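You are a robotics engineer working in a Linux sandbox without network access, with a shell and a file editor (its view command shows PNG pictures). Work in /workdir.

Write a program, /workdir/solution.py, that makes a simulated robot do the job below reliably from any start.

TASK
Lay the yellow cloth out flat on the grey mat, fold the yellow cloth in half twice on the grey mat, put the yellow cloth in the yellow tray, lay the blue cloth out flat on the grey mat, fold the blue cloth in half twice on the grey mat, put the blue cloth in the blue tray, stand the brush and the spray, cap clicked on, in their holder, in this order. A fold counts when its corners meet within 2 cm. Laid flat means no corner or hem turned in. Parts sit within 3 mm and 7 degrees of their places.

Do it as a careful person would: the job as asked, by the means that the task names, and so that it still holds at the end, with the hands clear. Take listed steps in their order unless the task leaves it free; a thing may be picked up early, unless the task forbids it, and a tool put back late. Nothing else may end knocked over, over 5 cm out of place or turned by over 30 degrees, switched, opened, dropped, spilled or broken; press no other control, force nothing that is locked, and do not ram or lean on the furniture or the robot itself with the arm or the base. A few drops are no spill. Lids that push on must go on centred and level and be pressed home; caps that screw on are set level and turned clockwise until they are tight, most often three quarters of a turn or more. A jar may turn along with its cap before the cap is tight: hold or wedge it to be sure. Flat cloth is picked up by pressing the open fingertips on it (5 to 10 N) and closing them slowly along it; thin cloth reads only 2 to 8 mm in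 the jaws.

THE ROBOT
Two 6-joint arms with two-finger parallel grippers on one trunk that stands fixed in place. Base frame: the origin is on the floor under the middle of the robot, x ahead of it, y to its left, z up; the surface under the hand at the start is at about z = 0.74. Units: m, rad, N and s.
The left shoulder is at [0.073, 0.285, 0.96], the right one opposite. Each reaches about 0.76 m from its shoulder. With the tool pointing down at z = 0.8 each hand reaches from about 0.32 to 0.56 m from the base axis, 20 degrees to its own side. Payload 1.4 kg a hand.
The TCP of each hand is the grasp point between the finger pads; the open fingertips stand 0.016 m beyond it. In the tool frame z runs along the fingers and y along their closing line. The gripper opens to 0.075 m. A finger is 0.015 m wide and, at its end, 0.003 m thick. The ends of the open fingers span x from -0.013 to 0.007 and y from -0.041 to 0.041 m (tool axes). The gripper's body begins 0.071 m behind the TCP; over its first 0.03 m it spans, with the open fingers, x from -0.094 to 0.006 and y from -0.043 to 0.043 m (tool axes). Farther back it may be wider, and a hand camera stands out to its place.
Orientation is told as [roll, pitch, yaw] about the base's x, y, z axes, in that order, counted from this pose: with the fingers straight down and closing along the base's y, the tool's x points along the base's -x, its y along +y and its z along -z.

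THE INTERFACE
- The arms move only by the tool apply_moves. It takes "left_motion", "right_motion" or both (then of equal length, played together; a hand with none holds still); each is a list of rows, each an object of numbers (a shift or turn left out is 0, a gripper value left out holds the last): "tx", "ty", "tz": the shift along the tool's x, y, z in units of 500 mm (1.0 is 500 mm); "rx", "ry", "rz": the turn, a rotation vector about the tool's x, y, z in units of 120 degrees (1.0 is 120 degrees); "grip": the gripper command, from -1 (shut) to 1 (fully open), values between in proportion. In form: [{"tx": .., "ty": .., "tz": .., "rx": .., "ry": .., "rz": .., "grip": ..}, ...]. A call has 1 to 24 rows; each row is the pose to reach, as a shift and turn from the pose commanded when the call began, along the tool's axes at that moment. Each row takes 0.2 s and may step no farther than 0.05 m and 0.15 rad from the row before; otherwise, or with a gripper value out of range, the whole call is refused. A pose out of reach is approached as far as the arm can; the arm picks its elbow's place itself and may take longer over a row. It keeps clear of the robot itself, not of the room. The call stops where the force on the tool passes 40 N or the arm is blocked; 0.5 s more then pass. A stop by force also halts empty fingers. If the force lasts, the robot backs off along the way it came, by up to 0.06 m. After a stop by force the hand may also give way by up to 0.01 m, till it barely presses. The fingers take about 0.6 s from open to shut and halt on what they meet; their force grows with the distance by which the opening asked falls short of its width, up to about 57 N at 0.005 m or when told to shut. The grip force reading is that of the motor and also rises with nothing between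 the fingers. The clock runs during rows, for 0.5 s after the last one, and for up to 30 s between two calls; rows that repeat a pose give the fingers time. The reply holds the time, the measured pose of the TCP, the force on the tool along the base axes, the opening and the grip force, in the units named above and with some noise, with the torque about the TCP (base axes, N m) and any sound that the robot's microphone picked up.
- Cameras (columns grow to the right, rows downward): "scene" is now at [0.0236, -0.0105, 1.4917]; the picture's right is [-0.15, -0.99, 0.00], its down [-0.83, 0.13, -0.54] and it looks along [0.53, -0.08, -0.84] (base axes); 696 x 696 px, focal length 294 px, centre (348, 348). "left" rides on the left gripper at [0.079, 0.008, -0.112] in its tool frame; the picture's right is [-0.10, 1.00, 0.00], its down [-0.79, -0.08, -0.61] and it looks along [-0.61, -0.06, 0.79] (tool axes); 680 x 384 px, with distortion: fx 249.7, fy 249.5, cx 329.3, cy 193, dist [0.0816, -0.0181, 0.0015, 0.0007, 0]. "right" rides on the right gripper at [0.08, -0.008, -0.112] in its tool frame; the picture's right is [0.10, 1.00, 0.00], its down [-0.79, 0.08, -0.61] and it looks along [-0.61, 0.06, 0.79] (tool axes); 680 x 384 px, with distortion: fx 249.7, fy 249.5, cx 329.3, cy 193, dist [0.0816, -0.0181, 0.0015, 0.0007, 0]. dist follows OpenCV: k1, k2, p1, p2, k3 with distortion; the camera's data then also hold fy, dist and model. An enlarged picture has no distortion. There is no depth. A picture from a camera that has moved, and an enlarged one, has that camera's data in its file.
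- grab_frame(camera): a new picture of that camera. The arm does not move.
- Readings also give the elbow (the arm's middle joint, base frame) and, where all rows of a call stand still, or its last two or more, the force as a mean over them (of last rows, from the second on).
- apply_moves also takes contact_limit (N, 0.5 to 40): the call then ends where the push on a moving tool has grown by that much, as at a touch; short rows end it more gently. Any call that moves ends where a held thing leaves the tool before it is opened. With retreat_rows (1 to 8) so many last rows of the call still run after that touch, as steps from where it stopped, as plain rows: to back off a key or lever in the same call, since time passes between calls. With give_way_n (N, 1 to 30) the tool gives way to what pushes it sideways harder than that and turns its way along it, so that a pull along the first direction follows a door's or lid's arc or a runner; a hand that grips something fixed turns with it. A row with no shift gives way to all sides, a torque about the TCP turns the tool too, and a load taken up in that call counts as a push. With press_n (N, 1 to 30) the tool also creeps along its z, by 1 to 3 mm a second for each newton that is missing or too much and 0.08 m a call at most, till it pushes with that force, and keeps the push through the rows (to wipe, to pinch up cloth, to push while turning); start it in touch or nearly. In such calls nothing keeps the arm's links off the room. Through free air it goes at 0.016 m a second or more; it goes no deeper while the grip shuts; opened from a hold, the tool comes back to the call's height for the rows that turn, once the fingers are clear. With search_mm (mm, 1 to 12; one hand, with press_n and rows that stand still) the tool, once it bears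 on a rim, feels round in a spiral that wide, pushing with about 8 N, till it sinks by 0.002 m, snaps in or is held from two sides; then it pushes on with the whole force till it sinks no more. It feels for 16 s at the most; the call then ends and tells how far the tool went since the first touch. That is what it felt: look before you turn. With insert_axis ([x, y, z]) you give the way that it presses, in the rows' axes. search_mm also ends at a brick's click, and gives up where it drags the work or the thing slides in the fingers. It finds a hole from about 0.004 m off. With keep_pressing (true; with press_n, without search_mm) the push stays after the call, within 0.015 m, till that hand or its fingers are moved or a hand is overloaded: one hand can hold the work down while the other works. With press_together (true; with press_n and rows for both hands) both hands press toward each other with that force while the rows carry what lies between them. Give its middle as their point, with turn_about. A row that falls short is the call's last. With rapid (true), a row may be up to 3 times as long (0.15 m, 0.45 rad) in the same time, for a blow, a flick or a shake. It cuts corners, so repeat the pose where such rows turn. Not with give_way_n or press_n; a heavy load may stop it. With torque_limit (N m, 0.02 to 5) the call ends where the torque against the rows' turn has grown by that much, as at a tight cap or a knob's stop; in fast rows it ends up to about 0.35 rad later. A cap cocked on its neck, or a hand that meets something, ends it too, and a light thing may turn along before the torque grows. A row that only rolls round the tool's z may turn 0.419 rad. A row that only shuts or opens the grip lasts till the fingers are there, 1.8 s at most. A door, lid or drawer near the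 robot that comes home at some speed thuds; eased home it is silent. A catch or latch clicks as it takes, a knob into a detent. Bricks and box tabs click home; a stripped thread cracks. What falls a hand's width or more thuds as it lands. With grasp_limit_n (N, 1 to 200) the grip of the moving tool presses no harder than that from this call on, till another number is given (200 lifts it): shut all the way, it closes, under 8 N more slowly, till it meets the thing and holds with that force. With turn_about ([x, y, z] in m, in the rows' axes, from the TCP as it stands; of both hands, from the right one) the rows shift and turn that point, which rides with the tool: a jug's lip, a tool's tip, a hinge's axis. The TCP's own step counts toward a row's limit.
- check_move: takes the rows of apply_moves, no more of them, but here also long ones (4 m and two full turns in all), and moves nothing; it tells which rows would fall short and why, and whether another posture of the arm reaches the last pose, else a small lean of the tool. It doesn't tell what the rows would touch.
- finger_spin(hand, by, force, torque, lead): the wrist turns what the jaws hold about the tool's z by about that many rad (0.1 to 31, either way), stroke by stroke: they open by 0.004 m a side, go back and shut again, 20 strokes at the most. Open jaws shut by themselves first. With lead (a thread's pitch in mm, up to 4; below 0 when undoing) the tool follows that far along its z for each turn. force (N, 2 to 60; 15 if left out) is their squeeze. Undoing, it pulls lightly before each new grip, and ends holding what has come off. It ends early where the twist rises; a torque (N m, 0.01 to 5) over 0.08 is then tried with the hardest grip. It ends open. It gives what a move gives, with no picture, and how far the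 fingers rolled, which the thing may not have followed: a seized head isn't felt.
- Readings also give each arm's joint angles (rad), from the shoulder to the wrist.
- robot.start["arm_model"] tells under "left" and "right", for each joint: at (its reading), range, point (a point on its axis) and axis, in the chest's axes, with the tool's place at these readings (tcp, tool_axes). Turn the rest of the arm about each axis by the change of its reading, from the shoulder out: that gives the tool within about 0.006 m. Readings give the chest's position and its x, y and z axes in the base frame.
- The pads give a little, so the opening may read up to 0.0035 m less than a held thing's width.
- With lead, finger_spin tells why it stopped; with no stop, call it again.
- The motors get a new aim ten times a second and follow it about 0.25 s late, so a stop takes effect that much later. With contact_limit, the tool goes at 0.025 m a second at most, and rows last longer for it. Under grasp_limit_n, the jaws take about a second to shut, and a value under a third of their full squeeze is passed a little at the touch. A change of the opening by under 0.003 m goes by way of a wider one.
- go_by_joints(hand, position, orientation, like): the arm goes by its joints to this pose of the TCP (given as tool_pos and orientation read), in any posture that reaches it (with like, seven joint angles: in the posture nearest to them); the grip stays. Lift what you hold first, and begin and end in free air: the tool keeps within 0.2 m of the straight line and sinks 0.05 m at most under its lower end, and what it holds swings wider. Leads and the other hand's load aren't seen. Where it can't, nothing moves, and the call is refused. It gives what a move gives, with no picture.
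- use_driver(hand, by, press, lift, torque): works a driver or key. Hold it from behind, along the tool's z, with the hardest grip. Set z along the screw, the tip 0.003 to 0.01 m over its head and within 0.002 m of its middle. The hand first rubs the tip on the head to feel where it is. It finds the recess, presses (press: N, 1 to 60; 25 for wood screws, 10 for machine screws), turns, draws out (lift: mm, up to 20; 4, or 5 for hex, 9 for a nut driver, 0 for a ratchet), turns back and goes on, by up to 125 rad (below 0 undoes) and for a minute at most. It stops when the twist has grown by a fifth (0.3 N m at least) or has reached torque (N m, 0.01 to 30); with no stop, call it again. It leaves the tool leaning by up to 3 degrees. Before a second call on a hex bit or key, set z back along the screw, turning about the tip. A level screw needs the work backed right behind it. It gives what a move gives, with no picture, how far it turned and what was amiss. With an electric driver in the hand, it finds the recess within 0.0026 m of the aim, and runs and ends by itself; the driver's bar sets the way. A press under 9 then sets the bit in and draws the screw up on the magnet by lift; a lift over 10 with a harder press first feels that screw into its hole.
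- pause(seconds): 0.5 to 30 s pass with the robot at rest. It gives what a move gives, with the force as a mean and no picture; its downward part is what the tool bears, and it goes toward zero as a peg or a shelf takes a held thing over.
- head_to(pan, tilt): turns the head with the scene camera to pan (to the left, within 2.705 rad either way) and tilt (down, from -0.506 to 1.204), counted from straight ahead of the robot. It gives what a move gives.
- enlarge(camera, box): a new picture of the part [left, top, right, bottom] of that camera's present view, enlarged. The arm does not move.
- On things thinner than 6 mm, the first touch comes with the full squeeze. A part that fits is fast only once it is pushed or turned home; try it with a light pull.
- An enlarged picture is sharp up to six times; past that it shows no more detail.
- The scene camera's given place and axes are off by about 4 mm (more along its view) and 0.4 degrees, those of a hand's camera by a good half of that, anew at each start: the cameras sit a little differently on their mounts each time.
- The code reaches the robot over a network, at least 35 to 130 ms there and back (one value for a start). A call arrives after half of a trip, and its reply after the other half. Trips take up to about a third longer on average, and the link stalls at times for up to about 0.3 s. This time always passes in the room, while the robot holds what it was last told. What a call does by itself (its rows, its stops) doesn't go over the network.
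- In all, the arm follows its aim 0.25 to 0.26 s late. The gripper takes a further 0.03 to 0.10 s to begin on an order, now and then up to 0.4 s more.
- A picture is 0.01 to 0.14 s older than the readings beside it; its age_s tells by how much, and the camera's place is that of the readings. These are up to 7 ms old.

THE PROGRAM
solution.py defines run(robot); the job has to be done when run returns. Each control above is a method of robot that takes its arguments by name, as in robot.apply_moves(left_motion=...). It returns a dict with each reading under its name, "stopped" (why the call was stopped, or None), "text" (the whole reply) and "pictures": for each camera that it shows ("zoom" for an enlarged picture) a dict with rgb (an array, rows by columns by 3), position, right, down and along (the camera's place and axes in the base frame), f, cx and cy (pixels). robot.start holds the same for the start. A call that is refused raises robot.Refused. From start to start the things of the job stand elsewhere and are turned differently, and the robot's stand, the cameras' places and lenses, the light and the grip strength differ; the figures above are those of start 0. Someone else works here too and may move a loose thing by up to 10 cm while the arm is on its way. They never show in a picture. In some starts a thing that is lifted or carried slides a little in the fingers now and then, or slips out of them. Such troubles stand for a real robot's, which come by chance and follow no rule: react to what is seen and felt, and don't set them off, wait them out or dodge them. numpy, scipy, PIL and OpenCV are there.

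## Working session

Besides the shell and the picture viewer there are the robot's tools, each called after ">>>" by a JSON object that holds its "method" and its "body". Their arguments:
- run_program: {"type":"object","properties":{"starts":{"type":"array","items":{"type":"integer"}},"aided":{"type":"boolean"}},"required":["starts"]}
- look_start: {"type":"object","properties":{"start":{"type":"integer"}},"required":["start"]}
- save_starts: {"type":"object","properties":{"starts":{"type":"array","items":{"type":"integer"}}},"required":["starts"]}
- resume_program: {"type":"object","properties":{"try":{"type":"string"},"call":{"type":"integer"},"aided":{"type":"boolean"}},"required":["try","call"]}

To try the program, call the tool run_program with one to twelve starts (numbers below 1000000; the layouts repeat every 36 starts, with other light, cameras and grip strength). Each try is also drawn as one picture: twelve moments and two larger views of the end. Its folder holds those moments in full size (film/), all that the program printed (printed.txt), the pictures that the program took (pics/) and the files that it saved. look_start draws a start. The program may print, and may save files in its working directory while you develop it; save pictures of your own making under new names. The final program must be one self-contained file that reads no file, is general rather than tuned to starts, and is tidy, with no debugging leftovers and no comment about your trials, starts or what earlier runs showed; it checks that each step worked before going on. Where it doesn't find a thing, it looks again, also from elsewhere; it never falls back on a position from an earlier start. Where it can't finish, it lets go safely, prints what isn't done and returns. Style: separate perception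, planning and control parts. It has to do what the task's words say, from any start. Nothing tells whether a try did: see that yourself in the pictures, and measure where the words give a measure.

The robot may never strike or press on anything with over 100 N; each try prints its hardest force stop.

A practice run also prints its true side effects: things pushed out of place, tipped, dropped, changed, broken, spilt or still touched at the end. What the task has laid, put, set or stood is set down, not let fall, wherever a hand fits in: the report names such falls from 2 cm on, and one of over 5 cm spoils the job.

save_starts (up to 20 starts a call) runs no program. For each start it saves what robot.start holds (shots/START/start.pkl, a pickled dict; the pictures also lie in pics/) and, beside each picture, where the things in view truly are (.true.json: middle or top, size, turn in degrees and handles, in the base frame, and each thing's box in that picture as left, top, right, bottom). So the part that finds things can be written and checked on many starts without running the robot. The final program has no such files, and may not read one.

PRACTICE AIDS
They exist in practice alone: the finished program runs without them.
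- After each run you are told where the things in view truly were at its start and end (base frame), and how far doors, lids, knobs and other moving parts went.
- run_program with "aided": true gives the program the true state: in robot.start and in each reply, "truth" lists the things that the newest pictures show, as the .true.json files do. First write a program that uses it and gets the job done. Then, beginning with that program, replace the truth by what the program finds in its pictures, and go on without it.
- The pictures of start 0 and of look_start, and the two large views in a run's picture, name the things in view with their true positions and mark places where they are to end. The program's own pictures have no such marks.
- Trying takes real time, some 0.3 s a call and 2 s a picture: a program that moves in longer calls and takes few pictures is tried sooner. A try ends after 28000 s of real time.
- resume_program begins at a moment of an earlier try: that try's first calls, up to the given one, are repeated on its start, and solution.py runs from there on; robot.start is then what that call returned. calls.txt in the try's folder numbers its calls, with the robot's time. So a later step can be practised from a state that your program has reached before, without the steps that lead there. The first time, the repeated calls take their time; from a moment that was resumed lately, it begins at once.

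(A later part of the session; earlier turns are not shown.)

View /tmp/a.png

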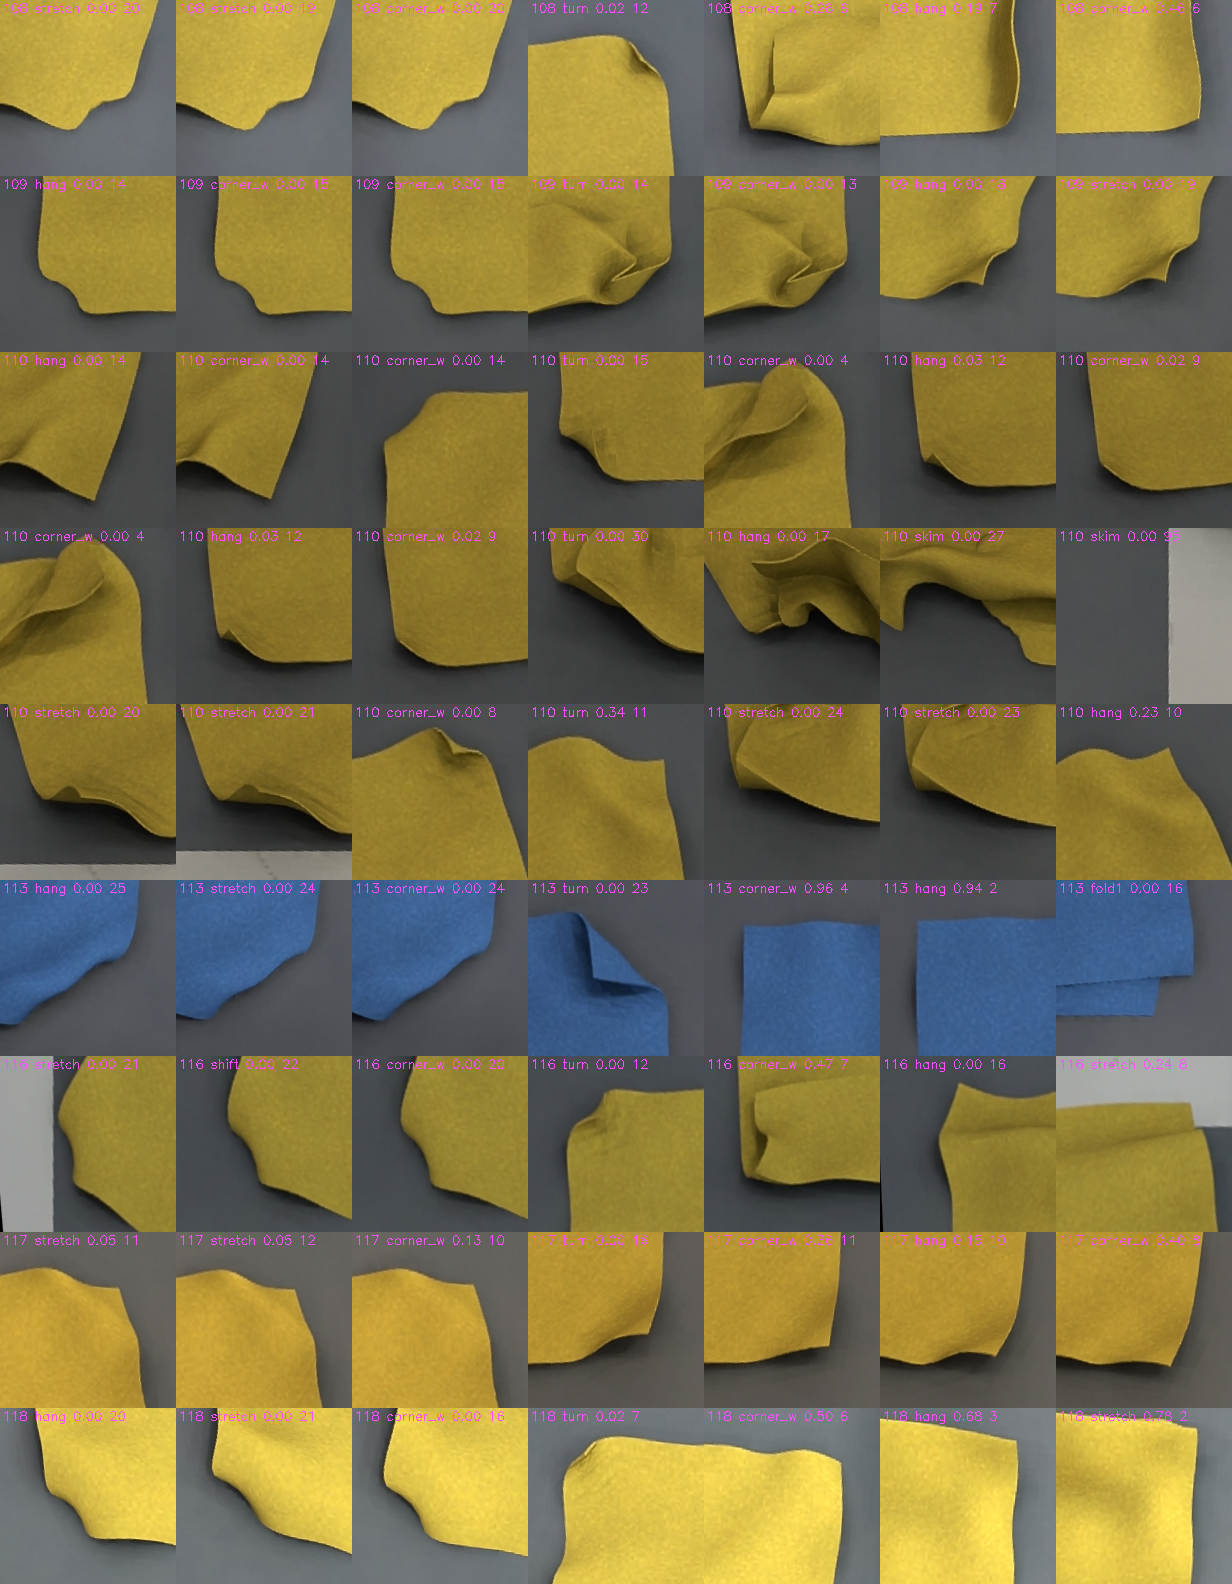

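```bash
cd /workdir && wc -l src/*.py && cat src/45_clothplan.py
```

```text
    26 src/00_head.py
   265 src/10_geometry.py
   167 src/20_calib.py
   340 src/30_cloth.py
   248 src/35_items.py
   215 src/40_plan.py
   421 src/45_clothplan.py
   151 src/47_itemplan.py
   293 src/50_control.py
    49 src/60_setup.py
   211 src/70_clothhands.py
   134 src/75_itemhand.py
   281 src/80_clothjob.py
   127 src/85_itemjob.py
    37 src/90_job.py
  2965 total
# ----------------------------------------------------------------------------
# Planning: spreading, folding and stowing a cloth
# ----------------------------------------------------------------------------

HEM_INSET = 0.009  # of the outer fingertip from both hems at a corner
SKIM_INSET = 0.028  # of a pinch from the outline, where the lower layers are to be left lying
HANGING = CLOTH_SIDE - HEM_INSET - PINCH_OPENING  # the length of the cloth below the hands
TAUT = 0.012  # how much farther apart than the hem is long the soft arms are told to go
DRAG_HEIGHT, UNHOOK_HEIGHT, STOW_HEIGHT = 0.055, 0.125, 0.05
UNHOOK_GAP = 0.042  # a pinch nearer to a tray draws the cloth tight round its rim
WIPE_HEIGHT = 0.0045  # of the wiping finger at the end of its stroke
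EDGE_ROLL = 0.03  # lowers the finger that slides along the mat
EDGE_GAP = 0.01  # from the cloth, at which that finger is set down
STOW_BEND = 0.27  # of the way into the tray from its diagonal, by which the trailing cloth lags
FOLD_INSET = 0.014  # of a fold's pinch from the edge
END_SHARE = 0.6  # of the way from the spine to the hems, at which the once-folded cloth's end is taken
END_HELD = 0.032  # how much of that end the jaws gather
END_ROLLS = (0.8, 0.65, 0.5, 0.25, 0.0)  # by which the hand turns along with that end, as far as it can
OVERSHOOT = 0.0  # by which it is carried farther, as its edge stays a little curled
RAMPS = (1.0, 0.55)  # shares of the full run-up for a shallow touchdown


@dataclass
class Carry:
    """A pinch by one or both hands, and the way they then go."""
    pinches: dict
    way: list  # poses per hand, step by step
    onward: np.ndarray  # the direction in which the cloth is laid down


@dataclass
class Grasp:
    """Two places by which to hang a cloth, whose bulk lies left of the line from the first to the second."""
    places: np.ndarray
    ways: np.ndarray  # the direction of the held edge from each place
    opening: float
    gap: float  # between the hands
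    widest: float  # the gap up to which they feel for the cloth to come taut


@dataclass
class Hang(Carry):
    """A carry with the cloth taut between the hands; its way down is planned once the gap between them is known."""
    grasp: Grasp
    yaws: dict
    end: np.ndarray  # where the middle between the hands ends
    ramp: float  # how much of the run-up for a shallow touchdown there is room for
    flipped: bool  # whether the cloth is laid on its other face

    def stations(self, gap):
        """The way down: the tail meets the table at a shallow angle, so that it is drawn out and not tucked under."""
        steps = [(HANGING + 0.03 + 0.06 * self.ramp, HANGING + 0.035), (HANGING + 0.02 + 0.055 * self.ramp, HANGING + 0.006),
                 (HANGING + 0.005 * self.ramp, HANGING - 0.022), (0.075, 0.06)]
        return [(self.end - self.onward * short, height, gap, 0.0) for short, height in steps]


@dataclass
class Slide:
    """Shut fingertips that press on the cloth and shift it."""
    pinches: dict
    shifts: dict


def pair_way(room, stations, yaws, leans):
    """Both hands' poses along stations of (middle, height, gap, turn), or None."""
    way = []
    for middle, height, gap, turn in stations:
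        points = {hand: at(middle + SIDE[hand] * gap / 2 * along(np.pi / 2 + turn), height) for hand in HANDS}
        holds = pair_of_holds(room, points, {hand: yaws[hand] + turn for hand in HANDS},
                              {hand: leans[hand] * along(yaws[hand] + turn) for hand in HANDS})
        if holds is None:
            return None
        way.append({hand: hold.pose() for hand, hold in holds.items()})
    halfway = ({hand: a[hand].towards(b[hand], 0.5) for hand in HANDS} for a, b in zip(way, way[1:]))
    return way if all(map(room.apart, halfway)) else None


def rising(start, end, count=3):
    """Stations from one to the other that gain their height and their gap early."""
    return [tuple(a + (min(1.0, 1.5 * share) if k in (1, 2) else share) * (b - a) for k, (a, b) in enumerate(zip(start, end)))
            for share in np.linspace(0, 1, count + 1)]


def station_of(pinches, height):
    left, right = (pinches[hand].place for hand in HANDS)
    return (left + right) / 2, height, norm(left - right), wrap(heading(left - right) - np.pi / 2)


def flat_places(mat):
    """Where a flat cloth is best laid: on the mat, or else near it."""
    y = np.clip(0.0, mat.middle[1] - 0.012, mat.middle[1] + 0.012)
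    return [np.array([mat.middle[0] + x, y]) for x in (-0.005, -0.02, 0.012, -0.035, 0.03, 0.055, -0.06, 0.08)]


def hem_grasp(hem):
    inward = np.array([left_of(hem.ways[0]), -left_of(hem.ways[1])])
    gap = min(CLOTH_SIDE, hem.length + 0.04) - 2 * HEM_INSET
    return Grasp(hem.ends + HEM_INSET * hem.ways + (HEM_INSET + PINCH_OPENING / 2) * inward, hem.ways, PINCH_OPENING, gap, gap)


def skim_grasps(cloth, held):
    """Grasps of the top layer alone, the best first: wide, far off the cloth's middle, and not at the edge last held."""
    options = []
    for a, b in itertools.permutations(cloth.core(SKIM_INSET), 2):
        way, gap = unit(b - a), min(norm(b - a), 0.2)
        offset = left_of(way) @ (cloth.middle - a)
        if gap > 0.085 and offset > -0.005:
            grasp = Grasp((a + b) / 2 + np.outer([-gap / 2, gap / 2], way), np.array([way, -way]), SKIM_OPENING, gap + TAUT, 0.26)
            options.append((gap + 2 * offset - 0.05 * np.clip(-held @ left_of(way), 0.0, 1.0) ** 4, grasp))
    return sorted(options, key=lambda option: -option[0])


def hanging_pinches(room, cloth, grasp, way):
    """Pinches for laying the held edge away from the robot (way 1) or toward it (-1), with cost and yaws; or None."""
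    places, ways = (dict(zip(HANDS, pair[::-int(way)])) for pair in (grasp.places, grasp.ways))
    if abs(wrap(heading(places["left"] - places["right"]) - np.pi / 2)) > 1.75:
        return None
    options = {}
    for hand in HANDS:
        best = heading(ways[hand])
        options[hand] = pinch_options(room, hand, cloth, places[hand], best + np.add.outer([0, np.pi], [-0.5, -0.25, 0, 0.25, 0.5]).ravel(),
                                      lambda yaw: 8 * wrap(yaw - best, np.pi) ** 2 + 1.7 * (np.cos(yaw - best) < 0), grasp.opening)
    pair = pair_of_pinches(room, options)
    return pair and (*pair, {hand: wrap(pair[1][hand].yaw - heading(ways[hand]) - SIDE[hand] * np.pi / 2) for hand in HANDS})


def spreading(room, hand, inner, yaw, onward):
    """Ways to open the jaws on the table while the inner finger stays at this place."""
    anchor = -np.sign(left_of(along(yaw)) @ onward)
    end = inner - anchor * PINCH_OPENING / 2 * left_of(along(yaw))
    rows = leaning_pinches(room, hand, [inner - 0.035 * onward, end], yaw, anchor=anchor)
    return [row[-1] for row in rows if abs(row[-1].yaw - yaw) < 1e-6]


def plain_way_down(room, hang, gap):
    """The way down, with this gap, to where the jaws just open; or None."""
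    return pair_way(room, hang.stations(gap) + [(hang.end, 0.012, gap, 0.0)], hang.yaws, dict.fromkeys(HANDS, 0.1))


def plan_laying(room, hang, gap):
    """The way down with this gap between the hands, and the pinches (if any) that are undone at its end; or None."""
    if hang.flipped:
        way = plain_way_down(room, hang, gap)
        return way and (way, {})
    spreads = [spreading(room, hand, hang.end + [0, SIDE[hand] * gap / 2], hang.yaws[hand], hang.onward) for hand in HANDS]
    spread = next((dict(zip(HANDS, pair)) for pair in itertools.product(*spreads)
                   if room.apart({hand: pinch.pose(0, 0) for hand, pinch in zip(HANDS, pair)})), None)
    way = spread and pair_way(room, hang.stations(gap), hang.yaws, {hand: spread[hand].lean for hand in HANDS})
    return way and (way, spread)


def plan_hang(room, cloth, grasp, flipped=False):
    """Lift the cloth by this grasp and lay it down on the mat. Returns the cost and the plan, or None."""
    plans = []
    for way in (1.0, -1.0):
        pair = hanging_pinches(room, cloth, grasp, -way if flipped else way)
        for ramp, (rank, target) in itertools.product(RAMPS, enumerate(flat_places(room.mat))) if pair else ():
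            cost, pinches, yaws = pair
            onward, start = np.array([way, 0.0]), station_of(pinches, 0.04)
            hang = Hang(pinches, [], onward, grasp, yaws, target + onward * (HANGING - CLOTH_SIDE / 2), ramp, flipped)
            laying = plan_laying(room, hang, grasp.gap)
            hang.way = laying and pair_way(room, rising(start, hang.stations(grasp.gap + TAUT)[0]), yaws,
                                           {hand: laying[1][hand].lean if laying[1] else 0.1 for hand in HANDS})
            if hang.way:
                plans.append((cost + 0.1 * rank + 2 * (1 - ramp) + 0.3 * abs(start[3]), hang))
                break
    return min(plans, key=lambda plan: plan[0], default=None)


def one_handed(room, hand, pinch, route, onward):
    """The carry along a route of (place, height, turn), or None."""
    holds = [reachable_hold(room, hand, at(place, height), pinch.yaw + turn) for place, height, turn in route]
    if all(holds) and all(room.way_in({hand: pose}) is not None for pose in (pinch.pose(0.04), holds[-1].pose())):
        return Carry({hand: pinch}, [{hand: hold.pose()} for hold in holds], onward)
    return None


def plan_drag(room, hand, cloth, corner, end):
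    """Draw the cloth by a corner to this place; or None."""
    onward, best = unit(end - corner.place), heading(corner.inward) + np.pi / 2
    turn = wrap(heading(onward) - heading(-corner.inward))
    options = pinch_options(room, hand, cloth, corner.place,
                            [best + more + half for more in (-0.6, -0.3, 0, 0.3, 0.6) for half in (0, np.pi)],
                            lambda yaw: 2 * wrap(yaw - best, np.pi) ** 2, NARROW_OPENING)
    plans = (one_handed(room, hand, pinch, [(pinch.place, DRAG_HEIGHT, 0.0), (end - 0.02 * onward, DRAG_HEIGHT, turn), (end, 0.012, turn)], onward)
             for _, pinch in options[:8])
    return next(filter(None, plans), None)


def plan_unhook(room, cloth, tray):
    """Lift the cloth's top layer straight up off the rim of a tray that it lies on, and draw it onto the mat; or None."""
    side, rim = np.sign(tray.middle[1] - room.mat.middle[1]), contact(cloth, tray)
    hand, places = "left" if side > 0 else "right", cloth.places(0.02)
    places = places[abs(tray.offset(places)).max(1) > TRAY_HALF + UNHOOK_GAP]
    if not len(places):
        return None
    place = places[np.linalg.norm(places - rim, axis=1).argmin()]
    for turn, beyond in itertools.product((0.0, 0.5, -0.5, 1.0, -1.0), (0.08, 0.04, 0.0, -0.05)):
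        end = room.mat.place([-0.01, -side * beyond])
        onward, clear = unit(end - place), place + 0.04 * unit(place - rim) + 0.04 * unit(end - place)
        route = [((place + rim) / 2, 0.045, 0.0), (rim, 0.075, 0.0), (rim, UNHOOK_HEIGHT, 0.0), (clear, UNHOOK_HEIGHT, 0.0),
                 (clear + 0.11 * onward, DRAG_HEIGHT, 0.0), (end - 0.02 * onward, DRAG_HEIGHT, 0.0), (end, 0.02, 0.0)]
        for pinch, in leaning_pinches(room, hand, [place], azimuth(room, hand, place) + turn, opening=SKIM_OPENING)[:2]:
            plan = one_handed(room, hand, pinch, route, onward)
            if plan:
                return plan
    return None


def sweeps(cloth, end, things):
    """Whether the cloth would be drawn over one of these places on its way."""
    hull = cv2.convexHull(np.vstack([cloth.outline[::5], end]).astype(np.float32))
    return any(cv2.pointPolygonTest(hull, (float(x), float(y)), True) > -0.008 for x, y in things)


def plan_opening_drag(room, cloth, things, shunned):
    """The drag onto the mat that is likeliest to open the cloth, rather not by a corner at the shunned places; or None."""
    options = []
    for corner in cloth.corners:
        merit = 0.5 * corner.quality + 0.2 * (2.2 - corner.angle) - sum(norm(corner.place - place) < 0.04 for place in shunned)
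        for offset in itertools.product(np.arange(-0.12, 0.13, 0.04), repeat=2):
            end = room.mat.place(offset)
            way = unit(end - corner.place)
            if norm(end - corner.place) > 0.08 and corner.angle < 2.3:
                cost = 6 * norm(end - 0.17 * way - room.mat.middle) - unit(corner.place - cloth.middle) @ way - merit
                options.append((cost + sweeps(cloth, end, things), corner, end))
    tried = []
    for _, corner, end in sorted(options, key=lambda option: option[0]):
        for hand in sorted(HANDS, key=lambda hand: -SIDE[hand] * (corner.place[1] + end[1] / 2)):
            base = room.arms[hand].base[:2]
            if max(norm(end - base), norm(corner.place - base) - 0.04) < 0.6 and tried.count((corner.index, hand)) < 4:
                tried.append((corner.index, hand))
                plan = plan_drag(room, hand, cloth, corner, end)
                if plan:
                    return plan
    return None


def plan_slide(room, spots, shifts):
    """Both hands' fingertips on these two spots, to go on by these shifts; or None."""
    plans = []
    for order in ((0, 1), (1, 0)):
        if spots[order[0]][1] < spots[order[1]][1] - 0.06:
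            continue
        options = {hand: [] for hand in HANDS}
        for (hand, k), turn in itertools.product(zip(HANDS, order), (0, -0.5, 0.5, -1.0, 1.0)):
            yaw = azimuth(room, hand, spots[k]) + turn
            place = spots[k] + 0.004 * along(yaw)
            options[hand] += [(2 * (pinch.lean - 0.15) ** 2 + 0.2 * abs(turn), pinch) for pinch, _ in
                              leaning_pinches(room, hand, [place, place + shifts[k]], yaw, opening=0.0) if pinch.lean > 0.05]
        pair = pair_of_pinches(room, {hand: sorted(found, key=lambda option: option[0]) for hand, found in options.items()})
        moves = {hand: shifts[k] for hand, k in zip(HANDS, order)}
        if pair and room.apart({hand: pinch.pose().moved(np.r_[moves[hand], 0.0]) for hand, pinch in pair[1].items()}):
            plans.append((pair[0], Slide(pair[1], moves)))
    return min(plans, key=lambda plan: plan[0])[1] if plans else None


def plan_unsnag(room, hand):
    """Lay a cloth that hangs from a parked hand across the mat, where the other hand can pin it; or None."""
    middle = np.array([min(room.mat.middle[0], 0.45), np.clip(room.mat.middle[1], -0.02, 0.08)])
    onward, parked = np.array([0.0, SIDE[hand]]), parking_pose(hand)
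    slide = plan_slide(room, [middle + 0.14 * onward, middle], np.zeros((2, 2)))
    above = parked.moved(np.r_[middle - 0.03 * onward - parked.tip[:2], 0.0])
    return slide and Carry(slide.pinches, [{hand: above}, {hand: above.moved(-0.15 * UP)}, {hand: slide.pinches[hand].pose(0.015)}], onward)


def spot_within(cloth, start, way):
    """The first place from start along this way that has room for a fingertip on the cloth."""
    places = start + np.outer(np.arange(-0.01, 0.09, 0.001), way)
    return places[(cloth.grid.look_up(cloth.depth, places) > 0.008).argmax()]


def plan_stretch(room, cloth, quad):
    """Pin one end of the shortest side and pull at the other, nearer to the pleat, to draw that out; or None."""
    k = int(quad.lengths.argmin())
    a, b, beyond_b, beyond_a = np.roll(quad.corners, -k, 0)
    if cloth.pleat_share(a, b) > 0.5:
        a, b, beyond_a, beyond_b = b, a, beyond_b, beyond_a
    for pulled, pinned in ((0.05, 0.05), (0.05, 0.25), (0.25, 0.25), (0.25, 0.5), (0.5, 0.5), (0.05, 0.6), (0.25, 0.9)):
        start, opposite, pin = a + pulled * (beyond_a - a), b + pulled * (beyond_b - b), b + pinned * (beyond_b - b)
        way, missing = unit(start - opposite), CLOTH_SIDE - norm(start - opposite)
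        for back in (0.0, 0.06) if missing > 0.003 else ():
            spots = [spot_within(cloth, start, -way), spot_within(cloth, pin + (0.012 + back) * way, way)]
            plan = plan_slide(room, spots, [(missing + 0.006) * way, np.zeros(2)])
            if plan:
                return plan
    return None


def plan_corner_pull(room, cloth, quad, k):
    """Pin the cloth and pull a rumpled corner out along the diagonal; or None."""
    start, way = quad.corners[k], quad.inward(k)
    pull = -(min(quad.corner_gaps[k], 0.03) + 0.006) * way
    plans = (plan_slide(room, [spot_within(cloth, start, way), start + far * turned(way, angle)], [pull, np.zeros(2)])
             for far, angle in ((0.25, 0.0), (0.18, 0.0), (0.2, 0.45), (0.2, -0.45)))
    return next(filter(None, plans), None)


def plan_wipe(room, edge, inward, inset):
    """A pinch to open toward this place of the outline, one finger pinning the cloth and the other wiping it out; or None."""
    options, opening = [], float(np.clip(inset, PINCH_OPENING, 0.07))
    for hand, half, turn in itertools.product(HANDS, (1, -1), (0.0, 0.35, -0.35)):
        way = turned(inward, turn)
        pinned = edge + inset * way
        rows = leaning_pinches(room, hand, [pinned, pinned - opening / 2 * way], heading(way) - half * np.pi / 2,
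                               opening=opening, anchor=half, roll=-half * WIPE_HEIGHT / opening)
        options += [(abs(wrap(pinch.yaw - azimuth(room, hand, pinned))) + 2 * abs(pinch.lean - 0.1) + 4 * abs(turn), hand, pinch)
                    for _, pinch in rows]
    plans = ({hand: pinch} for _, hand, pinch in sorted(options, key=lambda option: option[0])[:6]
             if room.way_in({hand: pinch.pose(0.04, 0.0)}) is not None)
    return next(plans, None)


def plan_corner_wipe(room, cloth, quad, k):
    return plan_wipe(room, quad.corners[k], quad.inward(k), max(PINCH_OPENING, 2 * quad.corner_gaps[k] + 0.02))


def skew_of(quad, mat):
    return wrap(heading(quad.midpoints[0] - quad.midpoints[2]) - mat.yaw, np.pi / 2)


def plan_shift(room, cloth, quad):
    """Draw the spread cloth toward the mat's middle, and square with it, by the two corners that lead; or None."""
    way = flat_places(room.mat)[0] - quad.middle
    k = quad.facing(way)
    ends = [(quad.corners[j], quad.inward(j)) for j in (k, (k + 1) % 4)]
    for share, inset in itertools.product((1.0, 0.5), (0.0, 0.2)):
        shift, turn = share * unit(way) * min(norm(way), 0.09), -share * np.clip(skew_of(quad, room.mat), -0.3, 0.3)
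        spots = [spot_within(cloth, corner + inset * (other - corner), inward) for (corner, inward), (other, _) in zip(ends, ends[::-1])]
        plan = plan_slide(room, spots, [quad.middle + shift + turned(spot - quad.middle, turn) - spot for spot in spots])
        if plan:
            return plan
    return None


def fold_pinches(room, left, right):
    """Pinches that close across the line between these ends; or None."""
    options = {}
    for hand, end, way in zip(HANDS, (left, right), (unit(right - left), unit(left - right))):
        rows = leaning_pinches(room, hand, [end + FOLD_INSET * way], heading(way), opening=NARROW_OPENING)
        options[hand] = sorted(((2 * (pinch.lean - 0.15) ** 2, pinch) for pinch, in rows), key=lambda option: option[0])
    pair = pair_of_pinches(room, options)
    return pair and pair[1]


def plan_fold(room, pinches, target, onward, ramp):
    """Lift a cloth double by pinches on its middle line and lay it down with its middle at target; or None."""
    start, pleat = station_of(pinches, 0.03), NARROW_OPENING / 2
    gap, turn = start[2] + 0.003, start[3] + wrap(heading(onward) - start[3], np.pi)
    length = CLOTH_SIDE / 2 - pleat
    end = target + onward * (length - CLOTH_SIDE / 4)
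    steps = [(length + 0.11 * ramp, length + 0.02), (length + 0.015 + 0.05 * ramp, length + 0.003), (length + 0.02, length - 0.015),
             (length / 2 + 0.03, length / 2), (0.055, 0.03), (0.016, 0.026), (0.0, 0.009),
             (-0.004, 0.013), (-pleat - 0.008, 0.014)]  # the open jaws topple the pleat, clear of the upper layer
    stations = [(end - onward * short, height, gap, turn) for short, height in steps]
    yaws, leans = ({hand: value(pinch) for hand, pinch in pinches.items()}
                   for value in (lambda pinch: pinch.yaw - start[3], lambda pinch: pinch.lean))
    way = (pair_way(room, stations[:1], yaws, leans) and pair_way(room, stations[-1:], yaws, leans)
           and pair_way(room, rising((start[0], length + 0.025, gap, start[3]), stations[0], 2) + stations[1:], yaws, leans))
    return way and Carry(pinches, [{hand: pinch.pose(0.03) for hand, pinch in pinches.items()}] + way, onward)


def plan_first_fold(room, cloth, quad, tray):
    """Fold the flat cloth and lay it on the mat where a hand can fold it again and draw it to the tray; or None."""
    far_left, near_left, near_right, far_right = np.roll(quad.corners, -quad.facing(np.array([0.0, 1.0])), 0)
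    pinches = fold_pinches(room, cloth.halfway(near_left, far_left), cloth.halfway(near_right, far_right))
    targets = room.mat.place(list(itertools.product(np.arange(-0.09, 0.1, 0.03), (-0.028, 0.0, 0.028))))
    strip = np.array([[1, -2], [1, 2], [-1, 2], [-1, -2]]) * CLOTH_SIDE / 3.7
    seconds = ((plan_second_fold(room, target + strip, tray), target) for target in targets if pinches and 0.37 < target[0] < 0.48)
    options = [(second[0] + 0.5 * (1 - ramp), ramp, target) for second, target in seconds if second for ramp in RAMPS]
    plans = (plan_fold(room, pinches, target, along(0.0), ramp) for _, ramp, target in sorted(options, key=lambda option: option[0]))
    return next(filter(None, plans), None)


def edge_pinches(room, hand, edge, inward, held):
    """Pinches that gather all layers from outside this place of the outline, against a finger that stays so far within."""
    pinches, opening = [], held + EDGE_GAP
    for yaw in sorted(heading(inward) + np.array([1, -1]) * np.pi / 2, key=lambda yaw: abs(wrap(yaw - azimuth(room, hand, edge)))):
        anchor, place = np.sign(left_of(along(yaw)) @ inward), edge + (held - opening / 2) * inward + 0.002 * along(yaw)
        pinches += [pinch for pinch, in leaning_pinches(room, hand, [place], yaw, opening=opening, anchor=anchor, roll=anchor * EDGE_ROLL)]
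    return pinches


def plan_second_fold(room, corners, tray):
    """Turn one end of the once-folded cloth, whose corners are given from its spine on, over onto the other; or None.

    Returns the cost, the carry and the wipe that opens the held edge. The closed corner is to face the tray.
    """
    ends = corners[:2] + END_SHARE * (corners[:1:-1] - corners[:2])
    start, end = sorted(ends, key=lambda place: norm(place - tray.middle))
    onward, spine = unit(end - start), corners[:2].mean(0)
    root, run = start + END_HELD * onward, norm(end - start) - 2 * END_HELD + OVERSHOOT
    steps = [(0.1 * run, 0.03, 0.15), (0.29 * run, 0.06, 0.45), (0.5 * run, 0.075, 0.8), (0.75 * run, 0.062, 1.0),
             (0.95 * run, 0.036, 1.0), (run, 0.015, 1.0), (run + 0.01, 0.019, 1.0), (run + 0.045, 0.019, 0.8)]
    options = [(abs(pinch.lean - 0.1) + 3 * (END_ROLLS[0] - roll), hand, pinch, roll)
               for hand in HANDS for pinch in edge_pinches(room, hand, start, onward, END_HELD) for roll in END_ROLLS]
    for cost, hand, pinch, roll in sorted(options, key=lambda option: option[0]):
        way = [tip_pose(at(root + far * onward, height), tilted(-share * roll * onward) @ pinch.pose().R) for far, height, share in steps]
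        if room.allows(hand, *way[::-1]) and room.way_in({hand: pinch.pose(0.04)}) is not None:
            return (plan_stow(room, spine, unit(onward - unit(spine - corners.mean(0))), tray)
                    and (cost, Carry({hand: pinch}, [{hand: pose} for pose in way], onward), plan_wipe(room, end, -onward, 0.06)))
    return None


def plan_stow(room, corner, inward, tray):
    """Gather the folded cloth's closed corner from outside, and draw it over the rim and along the tray's diagonal; or None."""
    hand = "left" if tray.middle[1] > room.mat.middle[1] else "right"
    diagonal = max((unit(turned(c, tray.yaw)) for c in SQUARE), key=lambda way: way @ unit(tray.middle - corner - 0.1 * inward))
    onward = turned(diagonal, STOW_BEND * np.sign(wrap(heading(diagonal) - heading(tray.middle - corner))))
    held, turn = PINCH_OPENING - EDGE_GAP, wrap(heading(onward) - heading(-inward))
    end = tray.middle + diagonal * (CLOTH_SIDE / 8 ** 0.5 - held + 0.008)
    for pinch in edge_pinches(room, hand, corner, inward, held):
        start = pinch.pose(0.03, 0.0).tip[:2]
        route = [(start - 0.015 * inward, STOW_HEIGHT, 0.0), (end - 0.17 * onward, STOW_HEIGHT, turn),
                 (end - 0.08 * onward, STOW_HEIGHT, turn), (end - 0.015 * onward, 0.034, turn), (end, TRAY_FLOOR + 0.008, turn)]
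        if (start - route[1][0]) @ onward > 0:
            del route[1]
        plan = one_handed(room, hand, pinch, route, onward)
        if plan:
            return plan
    return None
```

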